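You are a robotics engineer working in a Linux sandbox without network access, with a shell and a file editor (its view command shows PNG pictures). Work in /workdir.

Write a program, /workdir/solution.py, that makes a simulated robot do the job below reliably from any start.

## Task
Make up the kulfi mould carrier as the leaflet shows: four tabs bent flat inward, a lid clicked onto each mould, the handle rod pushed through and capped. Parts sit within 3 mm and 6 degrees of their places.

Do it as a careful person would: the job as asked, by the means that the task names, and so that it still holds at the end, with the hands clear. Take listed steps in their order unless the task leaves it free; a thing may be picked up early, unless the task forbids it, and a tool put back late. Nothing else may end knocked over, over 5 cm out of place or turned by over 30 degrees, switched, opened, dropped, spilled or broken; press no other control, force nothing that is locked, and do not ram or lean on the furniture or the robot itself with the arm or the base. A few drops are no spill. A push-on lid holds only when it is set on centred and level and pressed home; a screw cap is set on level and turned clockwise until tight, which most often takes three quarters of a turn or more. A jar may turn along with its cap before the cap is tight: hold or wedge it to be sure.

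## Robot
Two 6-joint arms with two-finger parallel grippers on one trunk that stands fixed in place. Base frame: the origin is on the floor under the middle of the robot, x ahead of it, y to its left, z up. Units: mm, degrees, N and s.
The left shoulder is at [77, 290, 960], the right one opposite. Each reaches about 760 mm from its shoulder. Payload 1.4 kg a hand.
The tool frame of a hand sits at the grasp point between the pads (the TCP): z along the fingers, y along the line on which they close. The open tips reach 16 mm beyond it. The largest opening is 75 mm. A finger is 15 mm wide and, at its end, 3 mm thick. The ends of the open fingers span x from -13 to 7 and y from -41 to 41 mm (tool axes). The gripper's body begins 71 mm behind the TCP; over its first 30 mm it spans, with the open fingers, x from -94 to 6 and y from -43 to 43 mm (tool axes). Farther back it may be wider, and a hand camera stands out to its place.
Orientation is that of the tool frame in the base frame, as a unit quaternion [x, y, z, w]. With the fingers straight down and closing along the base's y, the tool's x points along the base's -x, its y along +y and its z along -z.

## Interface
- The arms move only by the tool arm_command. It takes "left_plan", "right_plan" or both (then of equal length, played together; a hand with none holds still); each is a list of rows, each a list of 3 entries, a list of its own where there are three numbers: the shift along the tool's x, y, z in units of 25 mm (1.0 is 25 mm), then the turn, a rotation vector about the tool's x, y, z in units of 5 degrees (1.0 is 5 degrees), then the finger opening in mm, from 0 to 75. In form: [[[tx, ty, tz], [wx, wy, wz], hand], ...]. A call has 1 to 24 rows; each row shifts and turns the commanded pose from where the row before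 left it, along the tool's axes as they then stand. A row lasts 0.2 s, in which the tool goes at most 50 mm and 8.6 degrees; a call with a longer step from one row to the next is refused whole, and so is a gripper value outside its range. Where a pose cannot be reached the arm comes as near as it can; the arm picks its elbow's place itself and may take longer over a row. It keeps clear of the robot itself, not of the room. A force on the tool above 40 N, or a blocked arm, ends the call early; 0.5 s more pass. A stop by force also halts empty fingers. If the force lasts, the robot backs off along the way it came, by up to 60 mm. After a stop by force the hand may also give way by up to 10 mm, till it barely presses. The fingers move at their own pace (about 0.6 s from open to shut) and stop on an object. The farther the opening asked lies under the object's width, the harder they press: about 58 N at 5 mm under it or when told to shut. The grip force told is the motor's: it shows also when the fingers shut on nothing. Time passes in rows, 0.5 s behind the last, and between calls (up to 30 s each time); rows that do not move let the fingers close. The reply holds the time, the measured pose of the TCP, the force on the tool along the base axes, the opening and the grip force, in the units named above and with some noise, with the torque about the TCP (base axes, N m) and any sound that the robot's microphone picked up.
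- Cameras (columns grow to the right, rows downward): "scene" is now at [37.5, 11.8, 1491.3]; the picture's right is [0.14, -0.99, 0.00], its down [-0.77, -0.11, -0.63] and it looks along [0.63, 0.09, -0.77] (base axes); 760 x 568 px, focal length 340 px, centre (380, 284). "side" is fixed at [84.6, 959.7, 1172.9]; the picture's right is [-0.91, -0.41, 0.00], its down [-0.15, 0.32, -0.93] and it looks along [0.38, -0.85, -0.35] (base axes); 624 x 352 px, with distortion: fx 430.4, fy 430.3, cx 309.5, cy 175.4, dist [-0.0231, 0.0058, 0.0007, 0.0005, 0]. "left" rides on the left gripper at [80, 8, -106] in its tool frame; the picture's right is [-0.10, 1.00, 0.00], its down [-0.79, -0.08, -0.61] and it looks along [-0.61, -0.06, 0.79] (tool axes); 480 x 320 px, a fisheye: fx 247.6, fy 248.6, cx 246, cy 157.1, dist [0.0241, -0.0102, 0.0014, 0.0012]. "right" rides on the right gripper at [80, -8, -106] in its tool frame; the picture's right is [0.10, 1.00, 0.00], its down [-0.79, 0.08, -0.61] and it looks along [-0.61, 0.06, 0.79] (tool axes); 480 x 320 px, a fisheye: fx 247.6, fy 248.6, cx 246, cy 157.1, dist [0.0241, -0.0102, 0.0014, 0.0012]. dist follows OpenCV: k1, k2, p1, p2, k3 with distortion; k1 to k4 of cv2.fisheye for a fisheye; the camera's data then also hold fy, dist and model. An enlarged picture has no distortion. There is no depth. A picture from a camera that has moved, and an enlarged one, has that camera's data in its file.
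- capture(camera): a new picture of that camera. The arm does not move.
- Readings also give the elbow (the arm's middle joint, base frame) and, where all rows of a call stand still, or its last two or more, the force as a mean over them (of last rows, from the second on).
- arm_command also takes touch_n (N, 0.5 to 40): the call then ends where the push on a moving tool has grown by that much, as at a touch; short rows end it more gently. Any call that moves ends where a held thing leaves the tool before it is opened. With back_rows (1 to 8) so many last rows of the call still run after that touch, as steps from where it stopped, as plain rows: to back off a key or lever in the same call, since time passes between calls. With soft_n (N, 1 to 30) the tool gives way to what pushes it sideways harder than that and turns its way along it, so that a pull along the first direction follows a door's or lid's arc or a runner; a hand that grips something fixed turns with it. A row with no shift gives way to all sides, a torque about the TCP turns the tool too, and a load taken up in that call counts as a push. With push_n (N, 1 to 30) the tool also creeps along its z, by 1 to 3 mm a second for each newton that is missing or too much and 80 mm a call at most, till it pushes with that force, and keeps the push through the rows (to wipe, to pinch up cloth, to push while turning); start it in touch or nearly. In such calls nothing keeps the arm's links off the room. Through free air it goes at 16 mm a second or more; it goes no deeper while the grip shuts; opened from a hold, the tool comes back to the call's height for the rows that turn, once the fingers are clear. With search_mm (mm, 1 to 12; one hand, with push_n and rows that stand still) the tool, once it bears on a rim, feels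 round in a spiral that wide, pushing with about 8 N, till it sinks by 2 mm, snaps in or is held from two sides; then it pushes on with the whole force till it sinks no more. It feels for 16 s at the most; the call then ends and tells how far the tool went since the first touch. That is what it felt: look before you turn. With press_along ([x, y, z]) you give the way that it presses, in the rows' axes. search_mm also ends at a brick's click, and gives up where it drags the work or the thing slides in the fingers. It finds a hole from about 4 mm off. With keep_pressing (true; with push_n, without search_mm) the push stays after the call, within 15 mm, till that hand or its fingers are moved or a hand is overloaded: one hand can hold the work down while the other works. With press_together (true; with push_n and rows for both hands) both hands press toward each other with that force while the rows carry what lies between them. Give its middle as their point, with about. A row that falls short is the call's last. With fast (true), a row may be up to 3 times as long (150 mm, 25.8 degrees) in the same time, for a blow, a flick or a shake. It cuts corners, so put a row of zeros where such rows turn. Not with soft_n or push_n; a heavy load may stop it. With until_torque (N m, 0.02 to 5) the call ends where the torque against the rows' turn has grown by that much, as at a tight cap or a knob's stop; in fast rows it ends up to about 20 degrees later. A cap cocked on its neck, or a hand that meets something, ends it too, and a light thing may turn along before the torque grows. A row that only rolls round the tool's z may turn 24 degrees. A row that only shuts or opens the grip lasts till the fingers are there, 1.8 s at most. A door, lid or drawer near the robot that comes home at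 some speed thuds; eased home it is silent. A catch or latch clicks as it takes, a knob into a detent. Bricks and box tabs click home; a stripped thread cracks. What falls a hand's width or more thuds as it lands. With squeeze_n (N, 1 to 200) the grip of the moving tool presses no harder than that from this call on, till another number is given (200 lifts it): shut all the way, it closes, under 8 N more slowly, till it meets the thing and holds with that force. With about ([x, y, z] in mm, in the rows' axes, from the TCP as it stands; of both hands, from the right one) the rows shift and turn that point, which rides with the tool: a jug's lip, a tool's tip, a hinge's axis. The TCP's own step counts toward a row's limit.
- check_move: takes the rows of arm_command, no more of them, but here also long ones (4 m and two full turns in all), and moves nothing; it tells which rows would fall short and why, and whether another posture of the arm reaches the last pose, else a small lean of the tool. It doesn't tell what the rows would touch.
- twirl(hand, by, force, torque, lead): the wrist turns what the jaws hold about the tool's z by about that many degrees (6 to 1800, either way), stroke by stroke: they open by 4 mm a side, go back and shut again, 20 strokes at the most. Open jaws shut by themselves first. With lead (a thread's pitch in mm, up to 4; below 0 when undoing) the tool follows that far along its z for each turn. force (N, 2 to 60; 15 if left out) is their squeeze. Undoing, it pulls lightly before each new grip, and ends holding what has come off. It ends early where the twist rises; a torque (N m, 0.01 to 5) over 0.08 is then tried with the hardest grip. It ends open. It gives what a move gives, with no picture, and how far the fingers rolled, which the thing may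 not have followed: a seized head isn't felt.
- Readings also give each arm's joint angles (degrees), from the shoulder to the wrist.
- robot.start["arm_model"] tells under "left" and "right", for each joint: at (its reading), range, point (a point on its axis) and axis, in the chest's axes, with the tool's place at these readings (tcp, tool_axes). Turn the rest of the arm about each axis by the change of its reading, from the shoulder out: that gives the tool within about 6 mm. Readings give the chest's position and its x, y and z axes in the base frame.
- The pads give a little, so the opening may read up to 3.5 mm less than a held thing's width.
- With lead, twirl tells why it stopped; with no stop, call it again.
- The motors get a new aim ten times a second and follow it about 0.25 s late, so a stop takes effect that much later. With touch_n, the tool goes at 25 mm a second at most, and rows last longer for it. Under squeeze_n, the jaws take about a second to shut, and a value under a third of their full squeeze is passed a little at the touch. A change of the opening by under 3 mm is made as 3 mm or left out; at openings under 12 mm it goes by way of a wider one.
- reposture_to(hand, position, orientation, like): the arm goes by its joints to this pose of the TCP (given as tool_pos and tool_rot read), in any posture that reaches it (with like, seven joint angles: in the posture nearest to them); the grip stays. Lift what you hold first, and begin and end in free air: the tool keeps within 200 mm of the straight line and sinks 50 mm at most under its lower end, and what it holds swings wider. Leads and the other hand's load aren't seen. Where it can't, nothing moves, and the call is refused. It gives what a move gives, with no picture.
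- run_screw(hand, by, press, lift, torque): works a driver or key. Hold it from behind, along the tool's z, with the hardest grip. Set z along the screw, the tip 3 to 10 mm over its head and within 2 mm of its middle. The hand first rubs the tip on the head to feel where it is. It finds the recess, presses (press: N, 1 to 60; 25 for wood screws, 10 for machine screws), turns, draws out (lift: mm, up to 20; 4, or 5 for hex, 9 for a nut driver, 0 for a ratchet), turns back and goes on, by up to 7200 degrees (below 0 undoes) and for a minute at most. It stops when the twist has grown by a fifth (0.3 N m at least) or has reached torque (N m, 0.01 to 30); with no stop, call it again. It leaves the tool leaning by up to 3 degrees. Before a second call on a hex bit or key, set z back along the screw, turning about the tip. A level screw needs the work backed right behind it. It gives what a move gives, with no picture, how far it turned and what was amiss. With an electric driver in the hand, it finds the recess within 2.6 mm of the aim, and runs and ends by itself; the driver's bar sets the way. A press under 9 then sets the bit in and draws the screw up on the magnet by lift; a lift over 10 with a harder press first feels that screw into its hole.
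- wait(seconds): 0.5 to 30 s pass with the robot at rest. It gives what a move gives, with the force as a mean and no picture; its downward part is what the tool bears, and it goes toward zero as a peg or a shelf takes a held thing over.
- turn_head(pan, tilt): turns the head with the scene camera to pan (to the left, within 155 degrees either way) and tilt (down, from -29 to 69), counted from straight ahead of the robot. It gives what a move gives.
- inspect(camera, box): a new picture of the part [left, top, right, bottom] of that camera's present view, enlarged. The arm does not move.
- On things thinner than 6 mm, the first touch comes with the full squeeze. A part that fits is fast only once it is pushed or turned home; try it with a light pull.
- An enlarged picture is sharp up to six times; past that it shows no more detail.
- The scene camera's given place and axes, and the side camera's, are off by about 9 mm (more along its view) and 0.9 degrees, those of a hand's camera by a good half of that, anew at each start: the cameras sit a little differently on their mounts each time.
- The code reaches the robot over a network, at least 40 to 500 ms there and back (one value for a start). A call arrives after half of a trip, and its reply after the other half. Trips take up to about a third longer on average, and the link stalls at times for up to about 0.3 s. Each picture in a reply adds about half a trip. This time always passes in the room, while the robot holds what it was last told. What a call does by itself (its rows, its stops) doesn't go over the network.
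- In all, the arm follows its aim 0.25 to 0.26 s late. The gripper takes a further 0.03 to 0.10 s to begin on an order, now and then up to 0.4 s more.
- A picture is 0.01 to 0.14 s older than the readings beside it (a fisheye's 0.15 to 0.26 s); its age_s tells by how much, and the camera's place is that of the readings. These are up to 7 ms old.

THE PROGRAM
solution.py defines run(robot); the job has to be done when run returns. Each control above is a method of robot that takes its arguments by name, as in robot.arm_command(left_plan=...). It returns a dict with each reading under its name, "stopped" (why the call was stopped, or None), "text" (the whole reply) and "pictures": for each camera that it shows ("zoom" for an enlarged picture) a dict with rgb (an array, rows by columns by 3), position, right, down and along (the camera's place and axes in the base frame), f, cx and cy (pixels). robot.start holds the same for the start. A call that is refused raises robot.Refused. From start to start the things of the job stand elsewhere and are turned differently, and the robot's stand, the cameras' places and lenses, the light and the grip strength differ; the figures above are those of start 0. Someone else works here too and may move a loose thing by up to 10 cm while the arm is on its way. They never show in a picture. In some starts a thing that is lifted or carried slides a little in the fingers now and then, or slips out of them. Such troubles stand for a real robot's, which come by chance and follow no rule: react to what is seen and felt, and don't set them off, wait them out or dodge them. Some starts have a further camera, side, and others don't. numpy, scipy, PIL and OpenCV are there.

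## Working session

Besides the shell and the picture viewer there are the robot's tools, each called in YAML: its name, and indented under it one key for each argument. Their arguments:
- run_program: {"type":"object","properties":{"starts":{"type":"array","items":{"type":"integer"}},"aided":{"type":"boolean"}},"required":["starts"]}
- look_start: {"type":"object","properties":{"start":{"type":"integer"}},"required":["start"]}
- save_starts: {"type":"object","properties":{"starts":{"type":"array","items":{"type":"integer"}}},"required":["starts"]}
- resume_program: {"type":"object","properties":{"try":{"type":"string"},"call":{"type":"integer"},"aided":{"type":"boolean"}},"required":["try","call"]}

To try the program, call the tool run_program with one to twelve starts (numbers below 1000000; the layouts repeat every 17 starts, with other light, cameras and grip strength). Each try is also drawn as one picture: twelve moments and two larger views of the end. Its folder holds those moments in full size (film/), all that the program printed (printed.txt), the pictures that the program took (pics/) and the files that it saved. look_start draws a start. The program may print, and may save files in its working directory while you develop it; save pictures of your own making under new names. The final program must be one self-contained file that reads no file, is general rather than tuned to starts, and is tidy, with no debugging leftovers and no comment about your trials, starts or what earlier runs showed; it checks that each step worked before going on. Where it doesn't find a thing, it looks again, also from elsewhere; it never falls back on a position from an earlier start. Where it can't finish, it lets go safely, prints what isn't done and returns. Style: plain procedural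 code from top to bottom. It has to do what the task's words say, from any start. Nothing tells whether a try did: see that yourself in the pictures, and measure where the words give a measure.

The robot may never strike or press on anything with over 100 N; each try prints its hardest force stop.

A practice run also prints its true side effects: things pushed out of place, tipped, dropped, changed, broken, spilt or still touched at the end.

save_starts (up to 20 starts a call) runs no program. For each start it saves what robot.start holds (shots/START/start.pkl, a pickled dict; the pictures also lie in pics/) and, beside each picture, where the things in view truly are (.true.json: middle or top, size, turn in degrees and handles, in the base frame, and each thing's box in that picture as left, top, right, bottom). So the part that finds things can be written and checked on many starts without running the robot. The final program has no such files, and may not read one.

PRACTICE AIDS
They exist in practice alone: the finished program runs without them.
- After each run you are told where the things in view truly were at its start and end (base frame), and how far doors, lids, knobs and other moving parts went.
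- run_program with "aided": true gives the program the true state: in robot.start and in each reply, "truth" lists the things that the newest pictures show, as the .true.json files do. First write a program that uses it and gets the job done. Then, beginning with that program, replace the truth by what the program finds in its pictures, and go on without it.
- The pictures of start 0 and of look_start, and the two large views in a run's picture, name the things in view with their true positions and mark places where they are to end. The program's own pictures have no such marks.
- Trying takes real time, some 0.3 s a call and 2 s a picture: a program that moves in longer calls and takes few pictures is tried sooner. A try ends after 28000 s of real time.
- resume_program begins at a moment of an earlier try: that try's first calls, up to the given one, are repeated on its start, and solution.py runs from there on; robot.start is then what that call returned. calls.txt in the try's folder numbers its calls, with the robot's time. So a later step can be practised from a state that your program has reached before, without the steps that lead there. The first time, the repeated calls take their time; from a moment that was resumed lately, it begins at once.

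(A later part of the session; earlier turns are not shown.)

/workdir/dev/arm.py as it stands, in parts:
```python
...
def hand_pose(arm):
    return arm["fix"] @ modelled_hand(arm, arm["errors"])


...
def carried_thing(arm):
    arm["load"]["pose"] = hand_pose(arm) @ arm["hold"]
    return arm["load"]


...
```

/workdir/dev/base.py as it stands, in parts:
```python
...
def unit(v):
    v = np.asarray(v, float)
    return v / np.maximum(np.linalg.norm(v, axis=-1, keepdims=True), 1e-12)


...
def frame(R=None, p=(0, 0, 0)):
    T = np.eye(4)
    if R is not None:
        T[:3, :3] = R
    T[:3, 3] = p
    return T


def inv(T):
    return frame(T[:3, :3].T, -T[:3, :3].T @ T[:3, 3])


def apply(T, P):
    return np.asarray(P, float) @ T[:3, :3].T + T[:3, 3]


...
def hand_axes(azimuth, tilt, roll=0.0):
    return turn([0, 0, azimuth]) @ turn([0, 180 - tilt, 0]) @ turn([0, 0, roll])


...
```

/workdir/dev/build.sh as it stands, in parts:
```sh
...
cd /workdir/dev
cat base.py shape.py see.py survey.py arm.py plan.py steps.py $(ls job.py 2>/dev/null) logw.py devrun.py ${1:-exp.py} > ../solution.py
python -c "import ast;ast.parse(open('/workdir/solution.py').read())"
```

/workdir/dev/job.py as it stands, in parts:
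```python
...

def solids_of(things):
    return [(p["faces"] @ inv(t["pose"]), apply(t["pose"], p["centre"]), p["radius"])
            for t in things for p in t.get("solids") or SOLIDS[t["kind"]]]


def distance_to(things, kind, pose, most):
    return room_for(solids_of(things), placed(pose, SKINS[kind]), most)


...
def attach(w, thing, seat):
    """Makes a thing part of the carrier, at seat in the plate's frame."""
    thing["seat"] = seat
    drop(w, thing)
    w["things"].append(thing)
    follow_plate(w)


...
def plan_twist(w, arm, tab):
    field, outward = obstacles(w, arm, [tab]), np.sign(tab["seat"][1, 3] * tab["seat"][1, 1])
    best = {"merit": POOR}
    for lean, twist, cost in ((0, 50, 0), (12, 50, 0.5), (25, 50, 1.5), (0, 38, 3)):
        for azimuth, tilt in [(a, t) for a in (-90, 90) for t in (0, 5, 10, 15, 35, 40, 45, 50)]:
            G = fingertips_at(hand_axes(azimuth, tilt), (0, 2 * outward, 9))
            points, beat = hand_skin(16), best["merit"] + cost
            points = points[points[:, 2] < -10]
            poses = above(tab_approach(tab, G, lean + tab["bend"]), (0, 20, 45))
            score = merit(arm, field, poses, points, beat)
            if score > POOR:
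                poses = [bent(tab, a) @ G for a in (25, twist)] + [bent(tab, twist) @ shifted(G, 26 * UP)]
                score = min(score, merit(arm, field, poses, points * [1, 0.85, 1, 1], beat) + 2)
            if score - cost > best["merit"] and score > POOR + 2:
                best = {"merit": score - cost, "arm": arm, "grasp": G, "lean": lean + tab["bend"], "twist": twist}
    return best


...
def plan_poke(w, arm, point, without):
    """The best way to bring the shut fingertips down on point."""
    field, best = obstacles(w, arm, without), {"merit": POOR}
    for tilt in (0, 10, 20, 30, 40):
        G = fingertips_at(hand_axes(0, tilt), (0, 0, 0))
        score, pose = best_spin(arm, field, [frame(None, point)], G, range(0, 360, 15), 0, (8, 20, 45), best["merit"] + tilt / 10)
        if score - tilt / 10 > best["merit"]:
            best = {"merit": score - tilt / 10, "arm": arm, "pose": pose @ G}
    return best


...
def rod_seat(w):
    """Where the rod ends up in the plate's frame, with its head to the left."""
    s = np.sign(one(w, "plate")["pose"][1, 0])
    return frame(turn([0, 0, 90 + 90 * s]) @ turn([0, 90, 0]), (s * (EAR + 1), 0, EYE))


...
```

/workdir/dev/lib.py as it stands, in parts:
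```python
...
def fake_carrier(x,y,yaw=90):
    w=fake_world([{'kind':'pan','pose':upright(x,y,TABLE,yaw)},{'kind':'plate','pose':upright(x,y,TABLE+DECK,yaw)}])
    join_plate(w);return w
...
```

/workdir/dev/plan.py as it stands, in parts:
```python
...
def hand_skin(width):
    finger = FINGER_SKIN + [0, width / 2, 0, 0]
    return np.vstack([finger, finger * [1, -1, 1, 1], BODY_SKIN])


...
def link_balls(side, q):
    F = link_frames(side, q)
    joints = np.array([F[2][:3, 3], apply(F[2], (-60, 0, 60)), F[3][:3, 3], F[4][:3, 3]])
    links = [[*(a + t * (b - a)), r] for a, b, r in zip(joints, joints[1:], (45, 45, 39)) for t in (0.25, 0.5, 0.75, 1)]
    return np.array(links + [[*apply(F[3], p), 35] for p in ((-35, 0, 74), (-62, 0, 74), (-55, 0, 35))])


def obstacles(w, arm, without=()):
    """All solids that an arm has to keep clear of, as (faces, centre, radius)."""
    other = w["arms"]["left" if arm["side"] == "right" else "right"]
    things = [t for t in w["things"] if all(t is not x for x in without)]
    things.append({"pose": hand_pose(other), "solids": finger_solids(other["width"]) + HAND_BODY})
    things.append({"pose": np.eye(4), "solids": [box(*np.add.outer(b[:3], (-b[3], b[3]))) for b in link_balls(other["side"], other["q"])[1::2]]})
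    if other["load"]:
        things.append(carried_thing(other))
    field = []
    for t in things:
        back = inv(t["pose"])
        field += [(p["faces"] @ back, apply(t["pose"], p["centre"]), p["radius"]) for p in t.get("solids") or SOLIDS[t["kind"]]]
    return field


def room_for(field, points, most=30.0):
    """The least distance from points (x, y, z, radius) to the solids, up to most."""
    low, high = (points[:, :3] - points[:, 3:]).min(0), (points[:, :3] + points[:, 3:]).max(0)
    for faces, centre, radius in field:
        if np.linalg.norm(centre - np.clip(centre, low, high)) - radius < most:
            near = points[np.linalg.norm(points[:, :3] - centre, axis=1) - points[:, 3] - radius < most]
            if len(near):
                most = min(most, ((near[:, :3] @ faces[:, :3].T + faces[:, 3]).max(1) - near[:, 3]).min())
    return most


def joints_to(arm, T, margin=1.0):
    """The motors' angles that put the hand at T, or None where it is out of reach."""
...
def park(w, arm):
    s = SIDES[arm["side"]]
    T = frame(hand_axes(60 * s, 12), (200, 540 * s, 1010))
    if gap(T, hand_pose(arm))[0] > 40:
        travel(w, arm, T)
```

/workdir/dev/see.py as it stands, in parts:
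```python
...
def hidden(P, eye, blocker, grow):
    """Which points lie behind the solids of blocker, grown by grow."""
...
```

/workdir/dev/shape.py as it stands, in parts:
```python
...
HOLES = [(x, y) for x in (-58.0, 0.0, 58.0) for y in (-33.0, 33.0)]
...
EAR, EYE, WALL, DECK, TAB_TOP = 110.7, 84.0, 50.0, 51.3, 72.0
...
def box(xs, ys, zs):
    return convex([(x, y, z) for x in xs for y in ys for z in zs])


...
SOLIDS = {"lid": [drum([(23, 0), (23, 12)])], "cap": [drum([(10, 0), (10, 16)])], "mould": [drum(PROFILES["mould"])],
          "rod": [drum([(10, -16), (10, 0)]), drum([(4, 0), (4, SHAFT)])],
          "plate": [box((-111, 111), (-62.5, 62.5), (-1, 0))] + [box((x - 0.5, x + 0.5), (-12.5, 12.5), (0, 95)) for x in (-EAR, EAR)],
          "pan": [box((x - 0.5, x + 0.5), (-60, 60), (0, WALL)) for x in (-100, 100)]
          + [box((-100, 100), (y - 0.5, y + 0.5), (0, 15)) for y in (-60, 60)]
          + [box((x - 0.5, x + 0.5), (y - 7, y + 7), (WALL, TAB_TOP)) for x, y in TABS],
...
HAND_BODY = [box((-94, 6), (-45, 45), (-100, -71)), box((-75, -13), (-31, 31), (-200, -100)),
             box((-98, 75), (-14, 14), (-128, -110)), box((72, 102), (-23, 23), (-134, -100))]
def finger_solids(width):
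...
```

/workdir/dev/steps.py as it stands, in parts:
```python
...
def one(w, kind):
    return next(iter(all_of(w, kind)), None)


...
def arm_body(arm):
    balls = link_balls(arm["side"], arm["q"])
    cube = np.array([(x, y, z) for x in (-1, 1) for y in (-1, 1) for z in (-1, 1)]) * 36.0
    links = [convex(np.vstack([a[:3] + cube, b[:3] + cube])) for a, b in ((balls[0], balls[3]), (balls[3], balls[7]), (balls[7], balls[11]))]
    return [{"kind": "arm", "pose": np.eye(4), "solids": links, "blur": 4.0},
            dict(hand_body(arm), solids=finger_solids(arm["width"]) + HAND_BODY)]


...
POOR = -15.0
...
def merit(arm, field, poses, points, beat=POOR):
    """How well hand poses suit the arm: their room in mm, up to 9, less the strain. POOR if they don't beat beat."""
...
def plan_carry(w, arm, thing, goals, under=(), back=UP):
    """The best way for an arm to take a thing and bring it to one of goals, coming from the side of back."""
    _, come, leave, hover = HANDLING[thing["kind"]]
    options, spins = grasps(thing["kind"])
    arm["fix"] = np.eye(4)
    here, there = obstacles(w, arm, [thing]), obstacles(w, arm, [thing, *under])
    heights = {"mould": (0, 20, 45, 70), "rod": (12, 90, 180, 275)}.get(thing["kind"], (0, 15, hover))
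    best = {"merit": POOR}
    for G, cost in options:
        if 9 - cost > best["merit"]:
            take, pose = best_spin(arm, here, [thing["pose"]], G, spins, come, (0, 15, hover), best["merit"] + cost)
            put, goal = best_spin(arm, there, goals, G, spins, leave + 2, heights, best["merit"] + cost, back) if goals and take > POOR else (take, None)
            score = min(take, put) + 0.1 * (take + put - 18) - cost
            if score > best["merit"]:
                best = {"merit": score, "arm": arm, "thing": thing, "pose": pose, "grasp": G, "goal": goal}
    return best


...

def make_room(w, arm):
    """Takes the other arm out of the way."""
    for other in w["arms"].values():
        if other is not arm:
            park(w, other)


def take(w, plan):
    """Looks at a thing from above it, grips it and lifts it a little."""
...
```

```bash
cd /workdir/dev; sed -n 331,570p job.py; cat exp.py
```

```text
        T = hand_for(arm, plate["pose"] @ seat)
        if enter(w, arm, T, (56, 50, 44, 36)):
            break
        log("mould caught", difference(hand_pose(arm), T))
        bear(w, arm, [wound_up(arm, shifted(T, 70 * UP))])
    else:
        raise Trouble("a mould does not go into its hole")
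    glide(w, arm, shifted(T, 18 * UP), 6.0)
    glide(w, arm, shifted(T, -1 * UP), 5.0)
    log("mould down", difference(hand_pose(arm), T))
    let_go(w, arm, plate["pose"] @ seat)
    attach(w, mould, seat)


def set_moulds(w):
    while True:
        taken = [t["seat"][:2, 3] for t in all_of(w, "mould") if "seat" in t]
        seats = [(frame(None, (*h, 2 - DECK)), []) for h in HOLES if all(np.linalg.norm(p - h) > 20 for p in taken)]
        if not seats:
            return
        plan, seat, _ = next_carry(w, "mould", seats)
        set_mould(w, plan, seat)


def press_lids(w):
    while True:
        seats = [(t["seat"] @ frame(None, (0, 0, 77)), [t]) for t in all_of(w, "mould") if "lid" not in t]
        if not seats:
            return
        plan, seat, under = next_carry(w, "lid", seats)
        press_lid(w, plan, under[0])


def press_lid(w, plan, mould):
    arm, lid, plate = plan["arm"], plan["thing"], one(w, "plate")
    seat = inv(plate["pose"]) @ plan["goal"]
    take(w, plan)
    travel(w, arm, shifted(hand_for(arm, plate["pose"] @ seat), 35 * UP))
    for _ in range(4):
        look_at_carrier(w, arm)
        T = hand_for(arm, plate["pose"] @ seat)
        middle = apply(plate["pose"] @ seat, (0, 0, 6))
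        enter(w, arm, T, (14, 10, 6))
        bear(w, arm, [wound_up(arm, T, -3 * UP, middle)])
        log("lid down", difference(hand_pose(arm), T))
        if short_of(arm, T) < 4:
            break
        bear(w, arm, [wound_up(arm, shifted(T, 28 * UP))])
    else:
        raise Trouble("a lid does not go onto its mould")
    snapped = any(pulse(w, [(arm, T, -force * UP, middle)]) for force in (21, 25))
    log("lid pressed", snapped, difference(hand_pose(arm), T))
    let_go(w, arm, plate["pose"] @ seat)
    attach(w, lid, seat)
    mould["lid"], lid["fast"] = lid, snapped


# ---------------------------------------------------------------- the rod and its cap

def rod_seat(w):
    """Where the rod ends up in the plate's frame, with its head to the left."""
    s = np.sign(one(w, "plate")["pose"][1, 0])
    return frame(turn([0, 0, 90 + 90 * s]) @ turn([0, 90, 0]), (s * (EAR + 1), 0, EYE))


def watch(w, arm, points):
    """Brings a hand's camera to where it sees points from low down, and leaves the head its view of them."""
    field, best = obstacles(w, arm), (POOR, None)
    for azimuth, distance, tilt in [(a, d, t) for a in (40, 50, 30, 60) for d in (240, 290) for t in (58, 48)]:
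        R = hand_axes(azimuth, tilt)
        T = frame(R, np.mean(points, 0) - R @ (arm["mount"][:3, 3] + distance * unit((-0.3, 0, 0.95))))
        score = merit(arm, field, [T], hand_skin(arm["width"]), best[0] + 0.5)
        if score > best[0] and not any(hidden(points, w["head"][:3, 3], b, 15).any() for b in arm_body(dict(arm, q=joints_to(arm, T)))):
            best = (score, T)
    if best[1] is None:
        raise Trouble("no place to watch the rod from")
    travel(w, arm, best[1])


def front_end(arm, eye):
    """The end of the carried rod or cap that goes in first, as a thing of its own."""
    load = carried_thing(arm)
    if load["kind"] == "cap":
        return {"kind": "cap", "pose": load["pose"]}
    pose = load["pose"] @ frame(None, (0, 0, SHAFT))
    M = silhouette([(4, -60), (4, -40), (4, -20), (4, -2.5), (2, 0)], apply(inv(pose), eye), 24, PLAIN)
    return {"kind": "tip", "pose": pose, "outline": M[(M[:, 2] > -3) | (abs(M[:, 5]) > 0.9)], "middle": (0, 0, -20)}


def offset_in(view, camera, w, arm, target, far):
    """Where one picture shows the load's front end from target, a point of the plate: (line of sight, offset), or None."""
    plate, end = dict(one(w, "plate")), front_end(arm, camera[:3, 3])
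    blockers = [plate] + [t for t in w["things"] if "seat" in t] + [part for a in w["arms"].values() for part in arm_body(a)[1:]]
    adjust([view], camera, STILL, [(plate, [2, 2, 2, 0.1, 0.1, 0.3])], blockers + [arm["load"]], [4, 3, 2, 1.5, 1, 0.7])
    sight, axis = unit(end["pose"][:3, 3] - camera[:3, 3]), end["pose"][:3, 2]
    across = unit(np.cross(sight, axis))
    shifts = np.array([a * across + b * axis for a in np.arange(-far, far + 0.1, 0.5) for b in np.arange(-6, 6.1, 1.0)])
    end["pose"] = shifted(end["pose"], shifts[scan(view, camera, end, shifts, 1.0, blockers).argmax()])
    adjust([view], camera, STILL, [(end, [2, 2, 2, 3, 3, 0.01])], blockers, [2, 1.5, 1, 0.7])
    log("offset", "%.2f/%d %.2f/%d" % (plate["match"], plate["seen"], end["match"], end["seen"]), end["pose"][:3, 3] - apply(plate["pose"], target))
    w.setdefault("dbg", []).append((w["robot"].n, camera, plate, end))
    if min(plate["match"], end["match"]) < 0.5 or min(plate["seen"], end["seen"]) < 10:
        return None
    return sight, end["pose"][:3, 3] - apply(plate["pose"], target)


def sight_load(w, arm, watcher, target, far):
    """Corrects how the load is held from two pictures of its front end next to target. Returns the size of the change."""
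    view = look_at_carrier(w, watcher)
    camera = watcher["fix"] @ modelled_camera(watcher, watcher["errors"])
    eye, end = apply(one(w, "plate")["pose"], target), apply(hand_pose(arm), working_point(arm))
    points = np.array([p + (25 + far / 2) * d for p in (eye, end) for d in np.vstack([np.eye(3), -np.eye(3)])])
    close = hand_zoom(w, watcher, pixel_box(view, camera, points, view["rgb"].shape, 40))
    seen = [s for s in (offset_in(head_zoom(w, points), w["head"], w, arm, target, far), offset_in(close, camera, w, arm, target, far)) if s]
    if not seen:
        raise Trouble("the %s is not to be seen at the ear" % arm["load"]["kind"])
    flat = [np.eye(3) - np.outer(sight, sight) for sight, _ in seen]
    change = np.linalg.solve(sum(flat) + 0.02 * np.eye(3), sum(F @ (eye + offset - end) for F, (_, offset) in zip(flat, seen)))
    pose = carried_thing(arm)["pose"]
    if arm["load"]["kind"] == "rod":
        pose = swung(pose, pose[:3, 3], np.degrees(np.cross(pose[:3, 2], change) / SHAFT))
    arm["hold"] = inv(hand_pose(arm)) @ shifted(pose, end + change - apply(pose, apply(inv(arm["hold"]), working_point(arm))))
    log("sighted", change)
    return np.linalg.norm(change)


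def thread_eye(w, arm, watcher, seat, depth):
    """Takes the rod's tip through the eye that lies depth mm along the seated rod."""
    plate, target = one(w, "plate"), apply(seat, (0, 0, depth))

    def line_up():
        return hand_for(arm, plate["pose"] @ seat @ frame(None, (0, 0, depth - SHAFT))), -(plate["pose"] @ seat)[:3, 2]

    for attempt in range(4):
        for far in (30, 10, 10):
            T, back = line_up()
            arrive(w, arm, shifted(T, 27 * back), 1.5, 3.0, 8.0, back)
            if sight_load(w, arm, watcher, target, far) < 4:
                break
        T, back = line_up()
        glide(w, arm, shifted(T, 12 * back), 6.0)
        through = enter(w, arm, T, (4, -1, -6, -11), back)
        log("eye", through, way_to(arm, T), difference(hand_pose(arm), T))
        if through:
            return
        bear(w, arm, [wound_up(arm, shifted(T, 20 * back))])
    raise Trouble("the rod does not go through an eye")


def push_rod(w):
    arm, watcher, plate, rod = w["arms"]["left"], w["arms"]["right"], one(w, "plate"), one(w, "rod")
    goal = plate["pose"] @ rod_seat(w)
    plan = plan_carry(w, arm, rod, [goal], [], -goal[:3, 2])
    if plan["merit"] <= POOR:
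        raise Trouble("no way to take the rod")
    log("rod", "%.1f" % plan["merit"], (plan["pose"] @ plan["grasp"])[:3, 2], (plan["goal"] @ plan["grasp"])[:3, 2])
    seat = inv(plate["pose"]) @ plan["goal"]

    def along(short):
        return hand_for(arm, plate["pose"] @ seat @ frame(None, (0, 0, -short)))

    take(w, plan)
    travel(w, arm, along(SHAFT + 37))
    look(w, arm)
    watch(w, watcher, apply(plate["pose"] @ seat, [(0, 0, 0), (0, 0, -40)]))
    thread_eye(w, arm, watcher, seat, 0)
    watch(w, watcher, apply(plate["pose"] @ seat, [(0, 0, 2 * EAR), (0, 0, 2 * EAR - 40)]))
    for short in np.linspace(SHAFT - 35, 70, 5):
        glide(w, arm, along(short), 8.0)
        log("along", way_to(arm, along(short)), arm["force"])
    thread_eye(w, arm, watcher, seat, 2 * EAR)
    seat = seat @ frame(None, (0, 0, -short_of(arm, along(0), -goal[:3, 2])))
    let_go(w, arm, plate["pose"] @ seat)
    attach(w, rod, seat)


def cap_seat(w):
    return rod_seat(w) @ frame(None, (0, 0, 2 * EAR + 3))


def back_rod(w, arm):
    """Pushes the rod home with the backs of the shut fingers, and leaves them there. Returns that pose in the plate's frame."""
    plate, rod = one(w, "plate"), one(w, "rod")
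    goal, G = plate["pose"] @ rod_seat(w), shifted(grasps("rod")[0][0][0], (5, 0, -16))
    score, pose = best_spin(arm, obstacles(w, arm, [rod]), [goal], G, range(-24, 25, 8), 0, (0, 25), POOR, -goal[:3, 2])
    if score <= POOR:
        raise Trouble("no way to hold the rod")
    G = inv(plate["pose"]) @ pose @ G
    travel(w, arm, shifted(plate["pose"] @ G, 45 * UP - 22 * goal[:3, 2]), 0)
    look_at_carrier(w, arm)
    arrive(w, arm, shifted(plate["pose"] @ G, -20 * goal[:3, 2]), 1.5, 2.5)
    bear(w, arm, [wound_up(arm, plate["pose"] @ G, 1.0 * goal[:3, 2])], 3)
    log("backed", difference(hand_pose(arm), plate["pose"] @ G))
    attach(w, rod, rod_seat(w))
    return G


def press_cap(w):
    arm, other, plate, cap = w["arms"]["right"], w["arms"]["left"], one(w, "plate"), one(w, "cap")
    goal = plate["pose"] @ cap_seat(w)

    def plan_from(pose):
        return plan_carry(dict(w, things=[t for t in w["things"] if t is not cap]), arm, dict(cap, pose=pose), [goal], [], goal[:3, 2])

    if plan_from(cap["pose"])["merit"] < -2:
        carry_aside(w, plan_aside(w, cap, lambda P: reach_of(arm, P) < 520 and plan_from(P)["merit"] > -2), "the cap to the right hand")
    plan = dict(plan_from(cap["pose"]), thing=cap)
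    log("cap", "%.1f" % plan["merit"], (plan["pose"] @ plan["grasp"])[:3, 2], (plan["goal"] @ plan["grasp"])[:3, 2], joints_to(arm, plan["goal"] @ plan["grasp"]))
    seat, back = inv(plate["pose"]) @ plan["goal"], goal[:3, 2]
    take(w, plan)
    travel(w, arm, shifted(hand_for(arm, plate["pose"] @ seat), 45 * back))
    behind = back_rod(w, other)
    for attempt in range(4):
        arrive(w, arm, shifted(hand_for(arm, plate["pose"] @ seat), 26 * back), 1.5, 3.0, 8.0, back)
        sight_load(w, arm, arm, apply(rod_seat(w), (0, 0, 2 * EAR)), 5)
        T, back = hand_for(arm, plate["pose"] @ seat), (plate["pose"] @ seat)[:3, 2]
        middle = apply(plate["pose"] @ seat, (0, 0, 8))
        enter(w, arm, T, (18, 13, 8), back)
        bear(w, arm, [wound_up(arm, T, -2 * back, middle)])
        log("cap on", way_to(arm, T), difference(hand_pose(other), plate["pose"] @ behind))
        if short_of(arm, T, back) < 7:
            break
        bear(w, arm, [wound_up(arm, shifted(T, 24 * back))])
    else:
        raise Trouble("the cap does not go onto the rod")
    head = apply(plate["pose"] @ rod_seat(w), (0, 0, -16))
    for force in (12, 18, 24, 30):
        snapped = pulse(w, [(arm, T, -force * back, middle), (other, plate["pose"] @ behind, force * back, head)])
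        log("cap pressed", force, snapped, way_to(arm, T), difference(hand_pose(other), plate["pose"] @ behind))
        if snapped:
            break
    bear(w, other, [wound_up(other, shifted(hand_pose(other), -20 * back))])
    let_go(w, arm, plate["pose"] @ seat, back)
    attach(w, cap, seat)
    cap["fast"] = snapped


FROM = "020_*"


def run(robot):
    w = restore(Logged(robot))
    try:
        if not w["things"]:
            first_survey(w)
            for arm in w["arms"].values():
                calibrate(w, arm)
                park(w, arm)
            checkpoint(w, "cal")
        pts = apply(one(w, "plate")["pose"], SKINS["plate"][:, :3])
        head_look(w, [(one(w, "plate"), ON_TABLE)])
        follow_plate(w)
        for k in range(2):
            seats = [(t["seat"] @ frame(None, (0, 0, 79)), [t]) for t in all_of(w, "mould") if "lid" not in t]
            plan, seat, under = next_carry(w, "lid", seats)
            log("plan", plan["arm"]["side"], plan["merit"], plan["grasp"][:3, 2])
            press_lid(w, plan, under[0])
            park(w, plan["arm"])
            snap(w, pts)
        checkpoint(w, "lids2")
    except Exception:
        log(_tb.format_exc())
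        print("EXC")
```

View /workdir/start0/pics/000_scene.png

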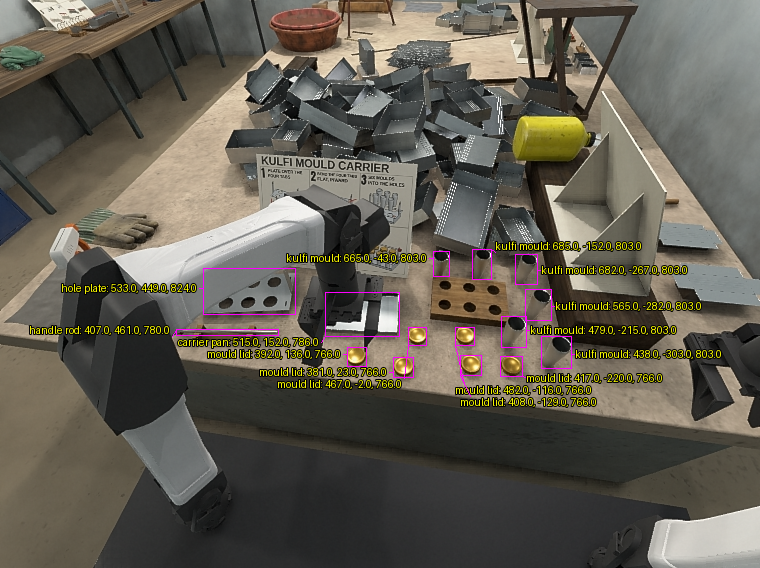

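```bash
cd /workdir/dev; cat lib.py logw.py last.py ov.py; ls /workdir/runs | tail -8; ls /workdir/runs/022_start0
```

```text
import sys; sys.path.insert(0,'/workdir/dev')
import os,time
from load import *
for _m in ('base','shape','see','survey','arm','plan','steps','job'):
    _f=f'/workdir/dev/{_m}.py'
    if os.path.exists(_f): exec(compile(open(_f).read(),_f,'exec'))
def draw(view,camera,things,blockers=None,up=1,col=(255,0,255)):
    img=cv2.resize(view['rgb'],None,fx=up,fy=up,interpolation=cv2.INTER_CUBIC)
    for t in things:
        M=visible_outline(t,camera[:3,3],things if blockers is None else blockers)
        if not len(M): continue
        uv,n,g,ok=project(view,camera,M,None)
        for u,v in (uv[ok]+0.5)*up-0.5:
            img[int(round(v)),int(round(u))]=col
    return img
RUNS={k:f'005_start{k}' for k in (1,2,3,4,5,6,9,10,13,14,15,16)}
def truth(L):
    N={'carrier pan':'pan','hole plate':'plate','kulfi mould':'mould','handle rod':'rod','mould lid':'lid','rod cap':'cap'}
    best=max((x[3]['truth'] for x in L if x[3].get('truth')),key=len)
    return [dict(t,kind=N[t['name']]) for t in best if t['name'] in N]
def bestq(r,s):
    from scipy.optimize import least_squares
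    P=read_pose(r,s);q0=read_joints(r,s)
    def f(q):
        d=difference(link_frames(s,q)[-1],P)
        return np.r_[d[:3]/0.06,d[3:]/0.06,(q-q0)/0.05]
    return least_squares(f,q0).x
def jac(s,q):
    T=link_frames(s,q)[-1]
    return np.array([difference(link_frames(s,q+0.01*e)[-1],T)/0.01 for e in np.eye(6)]).T
def log(*a): pass
def fake_world(things=()):
    st=pickle.load(open('/workdir/shots/0/start.pkl','rb'))
    class R: start=st
    w=new_world(R);w['things']=list(things)
    for side,arm in w['arms'].items():
        s=SIDES[side];arm['q']=joints_for(side,frame(hand_axes(60*s,12),(200,540*s,1010)))
    w['head']=frame(None,(37,11,1491))
    return w
def fake_carrier(x,y,yaw=90):
    w=fake_world([{'kind':'pan','pose':upright(x,y,TABLE,yaw)},{'kind':'plate','pose':upright(x,y,TABLE+DECK,yaw)}])
    join_plate(w);return w
def looks(run,name='looks'):
    f=open(f'/workdir/runs/{run}/{name}.pkl','rb');LK=[]
    while True:
        try: LK.append(pickle.load(f))
        except EOFError: return LK
def scatter(series,xl,yl,size=(420,300),title=''):
    im=np.full((size[1],size[0],3),255,np.uint8)
    f=lambda x,y:(int((x-xl[0])/(xl[1]-xl[0])*size[0]),int((yl[1]-y)/(yl[1]-yl[0])*size[1]))
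    st=10**np.floor(np.log10(yl[1]-yl[0]))/2
    for y in np.arange(np.ceil(yl[0]/st)*st,yl[1],st):
        cv2.line(im,f(xl[0],y),f(xl[1],y),(200,200,200) if abs(y)>1e-9 else (0,0,0));cv2.putText(im,'%g'%round(y,3),f(xl[0],y),0,0.35,(0,0,0))
    cv2.line(im,f(0,yl[0]),f(0,yl[1]),(0,0,0));cv2.rectangle(im,(0,0),(size[0]-1,size[1]-1),(0,0,0));cv2.putText(im,title,(60,14),0,0.5,(0,0,0))
    for X,Y,c,r in series:
        for x,y in zip(X,Y): cv2.circle(im,f(x,y),r,c,-1)
    return im
import pickle as _pickle


class Logged:
    def __init__(self, robot):
        self.robot, self.start, self.Refused, self.n = robot, robot.start, robot.Refused, 0
        self.file = open("log.pkl", "wb")
        self.note("start", {}, robot.start)

    def note(self, name, args, r):
        lean = dict(r)
        lean["pictures"] = {c: {k: v for k, v in p.items() if k != "rgb"} for c, p in r.get("pictures", {}).items()}
        _pickle.dump((self.n, name, args, lean), self.file)
        self.file.flush()

    def __getattr__(self, name):
        def call(**args):
            self.n += 1
            r = getattr(self.robot, name)(**args)
            self.note(name, args, r)
            return r
        return call
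import sys; sys.path.insert(0,'/workdir/dev')
from load import *
# usage: last.py run cols scale i j k...  (indices into the list of pictures; or from:to by call number)
L=load(sys.argv[1]);P=pics(L);S=[]
for a in sys.argv[4:]:
    if ':' in a: lo,hi=a.split(':');S+=[p for p in P if int(lo)<=p['n']<=int(hi or 9999)]
    else: S.append(P[int(a)])
grid([p['rgb'] for p in S],'/workdir/dev/a.png',int(sys.argv[2]),float(sys.argv[3]),[p['n'] for p in S])
from lib import *
# usage: ov.py run cols up n n n ...  overlays of hand looks
run=sys.argv[1];L=load(run);P={p['n']:p for p in pics(L)};ims=[];up=float(sys.argv[3]);want=[int(a) for a in sys.argv[4:]]
for n,arm,things,focus in looks(run):
    if n not in want: continue
    v=make_view(P[n]);cam=arm['fix']@modelled_camera(arm,arm['errors'])
    T=[t for t in things if t['kind'] not in('leaflet','beam','stand','cradle') and 'seat' not in t]+([carried_thing(arm)] if arm['load'] else [])
    ims.append(draw(v,cam,T,things+[hand_body(arm)],up)[:int(230*up)])
grid(ims,'a.png',int(sys.argv[2]))
015_start0
016_start0
017_start0
018_start0
019_start0
020_start0
021_start0
022_start0
calls.txt
ck_lids2_810.10_190.7_199.3.pkl
film
film.png
heads.pkl
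log.pkl
looks.pkl
notes.txt
pics
printed.txt
solution.py
```

```bash
cd /workdir/dev; cat > t26.py <<'E'
from lib import *
w=fake_carrier(430,110)
for x,y in HOLES:
    attach(w,{'kind':'mould'},frame(None,(x,y,2-DECK)));attach(w,{'kind':'lid'},frame(None,(x,y,79-DECK)))
plate=one(w,'plate');seat=rod_seat(w);arm=w['arms']['right']
print(plate['pose']@seat)
for d in (0,2*EAR):
    points=apply(plate['pose']@seat,[(0,0,d),(0,0,d-40)])
    field=obstacles(w,arm)
    for azimuth, distance, tilt in [(a, d, t) for a in (10,20,30,40,50,60) for d in (240, 290) for t in (70,58, 48)]:
        R = hand_axes(azimuth, tilt)
        T = frame(R, np.mean(points, 0) - R @ (arm["mount"][:3, 3] + distance * unit((-0.3, 0, 0.95))))
        q=joints_to(arm,T)
        print(int(d),azimuth,distance,tilt,T[:3,3].round(),(T@arm['mount'])[:3,3].round(),None if q is None else q.round(),'%.0f'%merit(arm,field,[T],hand_skin(75)),None if q is None else [hidden(points,w['head'][:3,3],b,15).any() for b in arm_body(dict(arm,q=q))])
E
python t26.py | cut -c1-170 | sed 's/np.//g'
```

```text
[[ -0.    1.   -0.  430. ]
 [ -0.   -0.   -1.  221.7]
 [ -1.    0.    0.  895.3]
 [  0.    0.    0.    1. ]]
0 10 240 70 [318. 230. 944.] [194. 200. 906.] [ 77.  48.  66.  19. 150.  39.] 6 [False_, False_]
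0 10 240 58 [331. 232. 967.] [201. 201. 955.] [ 73.  58.  33.  53. 139.  46.] 4 [True_, True_]
0 10 240 48 [344. 234. 983.] [215. 204. 995.] None -15 None
0 10 290 70 [269. 221. 947.] [145. 191. 908.] [ 82.  45.  70.  25. 153.  46.] 5 [False_, False_]
0 10 290 58 [283. 224. 979.] [153. 193. 968.] [ 78.  52.  41.  56. 142.  53.] 5 [False_, True_]
0 10 290 48 [ 300.  227. 1004.] [ 170.  196. 1015.] None -15 None
0 20 240 70 [322. 211. 944.] [205. 160. 906.] [ 74.  37.  87.  -2. 140.  26.] 6 [False_, True_]
0 20 240 58 [334. 215. 967.] [212. 162. 955.] [ 71.  42.  64.  29. 131.  33.] 7 [True_, True_]
0 20 240 48 [347. 220. 983.] [225. 167. 995.] None -15 None
0 20 290 70 [275. 194. 947.] [158. 143. 908.] [ 80.  32.  94.  -0. 144.  30.] 6 [False_, False_]
0 20 290 58 [288. 198. 979.] [166. 146. 968.] [ 76.  35.  72.  30. 134.  38.] 6 [False_, True_]
0 20 290 48 [ 304.  204. 1004.] [ 182.  151. 1015.] [ 72.  47.  42.  57. 126.  40.] 6 [True_, True_]
0 30 240 70 [329. 192. 944.] [222. 122. 906.] [ 71.  31. 100. -15. 128.  16.] 7 [False_, True_]
0 30 240 58 [340. 199. 967.] [229. 126. 955.] [ 68.  34.  79.  15. 121.  22.] 7 [True_, True_]
0 30 240 48 [352. 206. 983.] [241. 132. 995.] [ 65.  44.  52.  42. 115.  25.] 7 [True_, True_]
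0 30 290 70 [286. 167. 947.] [179.  97. 908.] [ 75.  23. 110. -16. 132.  19.] 7 [False_, False_]
0 30 290 58 [298. 174. 979.] [187. 101. 968.] [ 72.  25.  89.  16. 124.  25.] 7 [False_, True_]
0 30 290 48 [ 313.  183. 1004.] [ 201.  110. 1015.] [ 69.  34.  64.  41. 118.  28.] 7 [True_, True_]
0 40 240 70 [339. 176. 944.] [246.  88. 906.] [ 66.  26. 108. -22. 114.   9.] 8 [False_, True_]
0 40 240 58 [349. 184. 967.] [252.  92. 955.] [ 64.  29.  88.   7. 110.  13.] 8 [True_, True_]
0 40 240 48 [359. 193. 983.] [263. 101. 995.] [ 62.  38.  63.  33. 106.  15.] 8 [True_, True_]
0 40 290 70 [301. 143. 947.] [208.  55. 908.] [ 69.  17. 120. -24. 117.  11.] 8 [False_, False_]
0 40 290 58 [312. 153. 979.] [215.  61. 968.] [ 67.  19.  99.   7. 112.  15.] 8 [False_, True_]
0 40 290 48 [ 325.  163. 1004.] [ 228.   72. 1015.] [ 64.  27.  75.  32. 108.  17.] 8 [True_, True_]
0 50 240 70 [352. 161. 944.] [276.  58. 906.] [ 60.  23. 113. -26. 100.   4.] 9 [False_, True_]
0 50 240 58 [360. 170. 967.] [281.  64. 955.] [59. 26. 93.  4. 98.  5.] 9 [False_, True_]
0 50 240 48 [369. 181. 983.] [290.  74. 995.] [59. 35. 69. 29. 96.  6.] 9 [True_, True_]
0 50 290 70 [320. 122. 947.] [244.  20. 908.] [ 62.  14. 126. -29. 101.   4.] 8 [False_, False_]
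0 50 290 58 [329. 133. 979.] [250.  27. 968.] [ 61.  15. 105.   2.  99.   6.] 8 [False_, True_]
0 50 290 48 [ 340.  146. 1004.] [ 260.   40. 1015.] [60. 24. 81. 28. 97.  6.] 9 [True_, True_]
0 60 240 70 [367. 148. 944.] [310.  34. 906.] [ 54.  22. 114. -26.  84.  -2.] 9 [False_, False_]
0 60 240 58 [374. 159. 967.] [314.  40. 955.] [55. 25. 94.  3. 85. -3.] 9 [False_, True_]
0 60 240 48 [380. 171. 983.] [321.  53. 995.] [55. 34. 70. 28. 86. -3.] 9 [False_, True_]
0 60 290 70 [342. 105. 947.] [285.  -9. 908.] [ 53.  13. 127. -29.  84.  -2.] 9 [False_, False_]
0 60 290 58 [349. 117. 979.] [290.  -1. 968.] [ 54.  15. 106.   2.  85.  -3.] 9 [False_, False_]
0 60 290 48 [ 358.  132. 1004.] [ 298.   13. 1015.] [54. 23. 82. 27. 86. -4.] 9 [False_, True_]
221 10 240 70 [318.   8. 944.] [194. -21. 906.] [ 67.   4. 134. -13. 142.  28.] 6 [False_, False_]
221 10 240 58 [331.  11. 967.] [201. -20. 955.] [ 62.   4. 118.  13. 132.  34.] 6 [True_, True_]
221 10 240 48 [344.  13. 983.] [215. -18. 995.] [ 57.   8. 103.  31. 123.  36.] 7 [True_, True_]
221 10 290 70 [269.  -0. 947.] [145. -30. 908.] [ 76.  -2. 136.  -3. 149.  37.] 6 [False_, False_]
221 10 290 58 [283.   2. 979.] [153. -28. 968.] [ 69.  -2. 120.  23. 137.  42.] 6 [False_, False_]
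221 10 290 48 [ 300.    5. 1004.] [ 170.  -26. 1015.] [ 63.   2. 105.  39. 126.  42.] 7 [True_, True_]
221 20 240 70 [322. -11. 944.] [205. -62. 906.] [ 62.  -4. 143. -24. 129.  17.] 7 [False_, False_]
221 20 240 58 [334.  -6. 967.] [212. -59. 955.] [ 57.  -3. 127.   4. 121.  22.] 7 [False_, True_]
221 20 240 48 [347.  -2. 983.] [225. -54. 995.] [ 53.   3. 111.  24. 114.  24.] 7 [True_, True_]
221 20 290 70 [275. -28. 947.] [158. -79. 908.] [ 70. -13. 149. -17. 136.  22.] 7 [False_, False_]
221 20 290 58 [288. -23. 979.] [166. -76. 968.] [ 64. -12. 131.  12. 126.  27.] 7 [False_, False_]
221 20 290 48 [ 304.  -17. 1004.] [ 182.  -70. 1015.] [ 58.  -5. 114.  31. 117.  28.] 7 [False_, True_]
221 30 240 70 [329. -29. 944.] [ 222. -100.  906.] [ 54.  -9. 150. -29. 112.   9.] 8 [False_, False_]
221 30 240 58 [340. -23. 967.] [229. -96. 955.] [ 51.  -8. 132.  -0. 108.  11.] 8 [False_, True_]
221 30 240 48 [352. -16. 983.] [241. -89. 995.] [ 48.  -1. 115.  19. 104.  13.] 8 [False_, True_]
221 30 290 70 [286. -54. 947.] [ 179. -125.  908.] [ 59. -22. 157. -22. 118.  11.] 8 [False_, False_]
221 30 290 58 [298. -47. 979.] [ 187. -120.  968.] [ 55. -20. 138.   7. 111.  14.] 8 [False_, False_]
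221 30 290 48 [ 313.  -39. 1004.] [ 201. -112. 1015.] [ 51. -11. 119.  26. 106.  15.] 8 [False_, True_]
221 40 240 70 [339. -46. 944.] [ 246. -134.  906.] [ 44. -12. 152. -30.  93.   1.] 9 [False_, False_]
221 40 240 58 [349. -38. 967.] [ 252. -129.  955.] [ 43. -10. 134.  -2.  93.   2.] 9 [False_, True_]
221 40 240 48 [359. -29. 983.] [ 263. -120.  995.] [ 43.  -3. 117.  17.  92.   2.] 9 [False_, True_]
221 40 290 70 [301. -78. 947.] [ 208. -166.  908.] [ 45. -28. 161. -23.  94.   2.] 9 [False_, False_]
221 40 290 58 [312. -69. 979.] [ 215. -160.  968.] [ 44. -23. 140.   5.  93.   2.] 9 [False_, False_]
221 40 290 48 [ 325.  -58. 1004.] [ 228. -149. 1015.] [ 43. -14. 122.  24.  92.   2.] 9 [False_, False_]
221 50 240 70 [352. -61. 944.] [ 276. -163.  906.] [ 33. -11. 152. -29.  74.  -6.] 8 [False_, False_]
221 50 240 58 [360. -51. 967.] [ 281. -158.  955.] [ 35.  -9. 134.  -1.  78.  -8.] 8 [False_, False_]
221 50 240 48 [369. -40. 983.] [ 290. -147.  995.] [ 37.  -2. 117.  18.  80.  -9.] 8 [False_, True_]
221 50 290 70 [320. -99. 947.] [ 244. -202.  908.] [ 29. -26. 159. -22.  70.  -8.] 8 [False_, False_]
221 50 290 58 [329. -88. 979.] [ 250. -195.  968.] [ 32. -22. 139.   6.  75. -10.] 8 [False_, False_]
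221 50 290 48 [ 340.  -75. 1004.] [ 260. -182. 1015.] [ 35. -13. 121.  25.  79. -10.] 8 [False_, False_]
221 60 240 70 [367. -73. 944.] [ 310. -187.  906.] [ 24.  -7. 147. -26.  56. -14.] 7 [False_, False_]
221 60 240 58 [374. -62. 967.] [ 314. -181.  955.] [ 28.  -6. 130.   3.  63. -18.] 7 [False_, False_]
221 60 240 48 [380. -50. 983.] [ 321. -169.  995.] [ 32.   0. 114.  22.  69. -20.] 8 [False_, False_]
221 60 290 70 [ 342. -116.  947.] [ 285. -231.  908.] [ 16. -18. 153. -19.  49. -18.] 7 [False_, False_]
221 60 290 58 [ 349. -104.  979.] [ 290. -223.  968.] [ 22. -16. 134.  10.  59. -22.] 7 [False_, False_]
221 60 290 48 [ 358.  -89. 1004.] [ 298. -208. 1015.] [ 27.  -9. 117.  29.  66. -23.] 7 [False_, False_]
```

```bash
cd /workdir/dev; sed -i 's/for a in (40, 50, 30, 60) for d in (240, 290) for t in (58, 48)\]/for a in (45, 35, 55, 25, 65) for d in (250, 290, 330) for t in (70, 60)]/' job.py; export OMP_NUM_THREADS=1; (python dry.py 0 1 9 > d1.txt 2>&1 &) ; python dry.py 6 14 16 > d2.txt 2>&1; sleep 15; cat d1.txt d2.txt | sed 's/.*|\(.*|.*|\)/\1/' | cut -c1-600
```

```text
 Llid10/7 Llid20/5 Llid30/3 Llid38/4 Llid45/2 Rlid30/-2 | rod 6.4 [ 0. -0. -1.] [-0. -0. -1.] Lrod0/6 | Lcap48/-6>(408,-180) TROUBLE no free way for the left arm
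Traceback (most recent call last):
  File "/workdir/dev/dry.py", line 53, in <module>
    step(w);out.append('|')
    ~~~~^^^
  File "/workdir/dev/job.py", line 538, in press_cap
    log("cap", "%.1f" % plan["merit"], (plan["pose"] @ plan["grasp"])[:3, 2], (plan["goal"] @ plan["grasp"])[:3, 2], joints_to(arm, plan["goal"] @ plan["grasp"]))
                                        ~~~~^^^^^^^^
KeyError: 'pose'
 rod 6.5 [ 0.1 -0.  -1. ] [-0. -0. -1.] Lrod8/7 | cap 2.1 [ 0.  0. -1.] [0. 1. 0.] [ 21.7  43.1 118.4 -71.5  21.7   0. ] Rcap0/2 |
Traceback (most recent call last):
  File "/workdir/dev/dry.py", line 53, in <module>
    step(w);out.append('|')
    ~~~~^^^
  File "/workdir/dev/job.py", line 538, in press_cap
    log("cap", "%.1f" % plan["merit"], (plan["pose"] @ plan["grasp"])[:3, 2], (plan["goal"] @ plan["grasp"])[:3, 2], joints_to(arm, plan["goal"] @ plan["grasp"]))
                                        ~~~~^^^^^^^^
KeyError: 'pose'
```

```bash
cd /workdir/dev; python - <<'E'
import re
p=open('plan.py').read()
old=p[p.index('def obstacles('):p.index('def room_for(')]
new='''def solids_of(things, without=()):
    """The convex pieces of things, as (faces, centre, radius)."""
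    return [(p["faces"] @ inv(t["pose"]), apply(t["pose"], p["centre"]), p["radius"])
            for t in things if all(t is not x for x in without) for p in t.get("solids") or SOLIDS[t["kind"]]]


def other_arm(w, arm):
    return w["arms"]["left" if arm["side"] == "right" else "right"]


def obstacles(w, arm, without=()):
    """All that an arm has to keep clear of, the other arm as it now stands included."""
    other = other_arm(w, arm)
    links = [box(*np.add.outer(b[:3], (-b[3], b[3]))) for b in link_balls(other["side"], other["q"])[1::2]]
    parts = [{"pose": hand_pose(other), "solids": finger_solids(other["width"]) + HAND_BODY}, {"pose": np.eye(4), "solids": links}]
    return solids_of(w["things"] + parts + ([carried_thing(other)] if other["load"] else []), without)


'''
open('plan.py','w').write(p.replace(old,new))
s=open('steps.py').read()
s=s.replace('here, there = obstacles(w, arm, [thing]), obstacles(w, arm, [thing, *under])','here, there = solids_of(w["things"], [thing]), solids_of(w["things"], [thing, *under])')
s=s.replace('''def make_room(w, arm):
    """Takes the other arm out of the way."""
    for other in w["arms"].values():
        if other is not arm:
            park(w, other)


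''','')
s=s.replace('make_room(w, arm)','park(w, other_arm(w, arm))')
open('steps.py','w').write(s)
j=open('job.py').read()
old=j[j.index('def solids_of('):j.index('def distance_to(')]
j=j.replace(old,'')
j=j.replace('make_room(w, arm)','park(w, other_arm(w, arm))')
j=j.replace('field, outward = obstacles(w, arm, [tab]),','field, outward = solids_of(w["things"], [tab]),')
j=j.replace('field, best = obstacles(w, arm, without), {"merit": POOR}','field, best = solids_of(w["things"], without), {"merit": POOR}')
open('job.py','w').write(j)
E
export OMP_NUM_THREADS=1; (python dry.py 0 1 9 2 3 4 5 > d1.txt 2>&1 &) ; python dry.py 6 14 16 10 13 15 > d2.txt 2>&1; sleep 45; cat d1.txt d2.txt | cut -c1-900
```

```text
0 19s Rlid10/8>(388,-380) Llid10/8>(388,320) Rlid20/6>(388,-280) Lpan15/9>(430,120) | Lpla15/8 | Lt5.8 Lp7.3 Lt5.7short Lp9.0 Lt6.8 Rp7.6 Lt7.4l12 Lp6.8 | Rmou48/5 Rmou40/6 Rmou40/5 Lmou61/-0 Rmou48/5 Rmou40/4 | Llid10/7 Rlid38/6 Llid20/6 Rlid20/5 Rlid30/6 Rlid20/6 | rod 6.4 [ 0. -0. -1.] [-0. -0. -1.] Lrod0/6 | Lcap30/6>(388,-80) cap 1.9 [ 0.  0. -1.] [0. 1. 0.] [ 18.1  40.8 123.8 -74.7  18.1   0. ] Rcap0/2 |
1 18s Rlid10/8>(335,-320) Rlid10/7>(375,-400) Lmou20/7>(415,-80) Lpan15/9>(400,160) | Lpla15/8 | Lt6.1 Lp7.2 Lt8.8 Lp8.8 Lt6.9 Rp7.0 Lt8.3 Lp8.6 | Lmou20/6 Lmou30/6 Rmou40/5 Rmou30/6 Rmou30/2 Rmou55/4 | Llid10/7 Rlid38/6 Llid20/6 Rlid30/6 Rlid30/2 Rlid20/6 | rod 6.6 [ 0. -0. -1.] [-0. -0. -1.] Lrod0/7 | Lcap0/9>(355,-40) cap 2.2 [ 0.  0. -1.] [0. 1. 0.] [ 25.3  39.4 127.3 -76.7  25.3   0. ] Rcap0/2 |
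9 20s Lmou10/8>(350,320) Rlid10/8>(350,-100) Rlid10/8>(350,-280) Rlid20/7>(430,-340) Lpan15/8>(400,120) | Lpla26/6 | Rt6.0l25 Lp7.4 Lt7.0 Lp9.0 Lt6.7 Rp8.0 Lt7.6 Lp7.7 | Lmou10/8 Lmou30/6 Rmou30/6 Rmou40/6 Lmou55/-0 Rmou55/4 | Llid10/7 Rlid30/6 Rlid30/6 Rlid20/7 Rlid20/7 Rlid45/3 | rod 6.4 [ 0.1 -0.  -1. ] [-0. -0. -1.] Lrod8/6 | Lcap0/6>(390,-80) cap 2.0 [ 0.  0. -1.] [0. 1. 0.] [ 19.6  37.8 131.3 -79.1  19.6   0. ] Rcap0/2 |
2 4s Llid10/7>(366,340) Lpan15/7>(400,130) | Lpla16/7 | Lt5.8 Lp7.3 Lt7.0 Lp8.9 Lt6.7 Rp8.1 TROUBLE no free way for the right arm
3 18s Rlid10/8>(419,-280) Lmou10/8>(379,340) Rlid10/8>(419,-380) Lpan15/9>(430,120) | Lpla26/6 | Lt5.8 Lp7.3 Lt5.7short Lp9.0 Lt6.8 Rp7.6 Lt7.4l12 Lp6.8 | Lmou10/8 Lmou30/6 Rmou40/5 Lmou40/2 Rmou48/5 Rmou55/4 | Llid10/7 Rlid38/6 Rlid30/5 Llid30/5 Rlid30/6 Rlid20/6 | rod 6.4 [ 0.1 -0.  -1. ] [-0. -0. -1.] Lrod8/6 | Lcap10/8>(379,-80) cap 1.9 [ 0.  0. -1.] [0. 1. 0.] [ 18.1  40.8 123.8 -74.7  18.1   0. ] Rcap0/2 |
4 5s Rlid10/8>(387,-400) Rcap0/6>(387,-180) Lpan15/8>(430,60) | Lpla25/7 | Lt5.9l25 Rp7.4 Lt6.6 Rp7.9 TROUBLE no way to grip a tab
5 24s Rlid10/8>(420,-300) Rlid20/7>(360,-380) Llid10/8>(360,360) Lmou10/7>(480,360) Lpan15/6>(410,130) | Lpla25/6 | Lt5.8 Lp7.3 Lt7.0 Lp8.9 Lt6.8 Rp7.7 Lt7.3 Lp7.5 | Lmou10/8 Lmou30/6 Rmou40/5 Rmou30/6 Lmou55/0 Rmou55/3 | Llid10/7 Llid10/7 Rlid30/6 Rlid20/6 Rlid20/6 Rlid45/3 | rod 6.4 [-0. -0. -1.] [-0. -0. -1.] Lrod0/6 | Lcap20/7>(380,-80) cap 2.1 [ 0.  0. -1.] [0. 1. 0.] [ 20.5  39.1 128.  -77.1  20.5   0. ] Rcap0/2 |
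6 16s Lcap0/6>(392,-80) Rmou40/6>(432,-380) Lpan15/6>(440,150) | Lpla26/7 | Lt6.1 Lp7.2 Lt7.1 Lp8.9 Lt7.0 Rp6.6 Lt7.5l12 Lp6.9 | Rmou48/4 Rmou40/5 Rmou40/5 Rmou55/-1 Rmou48/5 Rmou61/3 | Llid10/6 Rlid38/5 Llid20/5 Llid10/2 Rlid30/6 Rlid20/6 | rod 6.5 [ 0.1 -0.  -1. ] [-0. -0. -1.] Lrod8/7 | cap 2.1 [ 0.  0. -1.] [0. 1. 0.] [ 21.7  43.1 118.4 -71.5  21.7   0. ] Rcap0/2 |
14 17s Rmou30/6>(355,-260) Rlid30/6>(375,-360) Lpan15/9>(440,140) | Lpla15/8 | Lt6.0 Lp7.2 Lt5.8short Lp8.9 Lt7.0 Rp6.8 Lt7.4l12 Lp6.9 | Lmou30/5 Rmou40/6 Rmou40/5 Rmou30/2 Rmou48/5 Rmou20/4 | Llid10/7 Rlid38/6 Llid20/6 Llid20/6 Rlid30/6 Rlid20/6 | rod 6.4 [ 0. -0. -1.] [-0. -0. -1.] Lrod0/6 | Lcap0/9>(355,-60) cap 1.7 [ 0.  0. -1.] [0. 1. 0.] [ 19.9  43.9 117.  -70.9  19.9  12. ] Rcap0/2 |
16 12s Llid10/8>(350,480) Lpan15/8>(400,80) | Lpla15/8 | Lt7.3l12 Rp7.8 Lt6.5 Rp8.0 Lt3.8short Lp8.9 Rt6.0l25 Lp7.5 | Rmou40/5 Rmou30/6 Rmou30/6 Rmou20/7 Rmou40/5 Rmou55/4 | Llid10/8 Rlid30/6 Llid20/7 Rlid20/7 Rlid20/7 Rlid10/7 | rod 6.2 [-0. -0. -1.] [-0. -0. -1.] Lrod0/6 | Lcap10/7>(350,-120) cap 1.7 [ 0.  0. -1.] [0. 1. 0.] [ 13.4  36.7 134.3 -80.9  13.4   0. ] Rcap0/2 |
10 16s Lmou10/8>(373,300) Rlid10/8>(373,-300) Rmou20/7>(433,-360) Lpan15/8>(400,80) | Lpla18/7 | Rt6.0l25 Lp7.5 Lt3.8short Lp8.9 Lt6.5 Rp8.0 Lt7.3l12 Rp7.8 | Lmou10/8 Rmou30/6 Rmou30/6 Rmou20/7 Rmou55/4 Rmou61/4 | Llid20/7 Rlid30/6 Rlid20/7 Rlid20/7 Llid30/5 TROUBLE no way to move a lid to the carrier
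13 15s Rlid10/8>(402,-320) Rmou20/7>(362,-400) Lmou10/8>(362,460) Lpan15/8>(410,90) | Lpla15/7 | Rt6.0l25 Lp7.5 Lt3.8short Lp8.9 Lt6.6 Rp8.0 Lt7.4l12 Rp7.1 | Lmou10/8 Rmou30/6 Rmou30/6 Lmou40/2 Rmou40/5 Rmou55/4 | Llid10/7 Rlid30/6 Llid20/7 Rlid20/7 Rlid20/7 TROUBLE no way to move a lid to the carrier
15 25s Lcap0/9>(379,320) Rlid10/8>(359,-300) Rlid20/7>(419,-380) Lmou20/7>(399,380) Lpan15/8>(410,120) | Lpla15/7 | Lt5.7 Lp7.4 Lt7.0 Lp9.0 Lt6.7 Rp8.0 Lt7.2l12 Lp7.4 | Lmou10/8 Lmou30/6 Rmou30/6 Rmou20/6 Rmou20/6 Rmou55/4 | Llid20/6 Rlid30/6 Rlid30/6 Rlid20/7 Rlid38/5 Rlid45/3 | rod 6.3 [ 0.5 -0.  -0.8] [-0. -0. -1.] Lrod32/6 | Lcap10/8>(379,-80) cap 2.0 [ 0.  0. -1.] [0. 1. 0.] [ 19.1  38.8 128.9 -77.7  19.1   0. ] Rcap0/2 |
```

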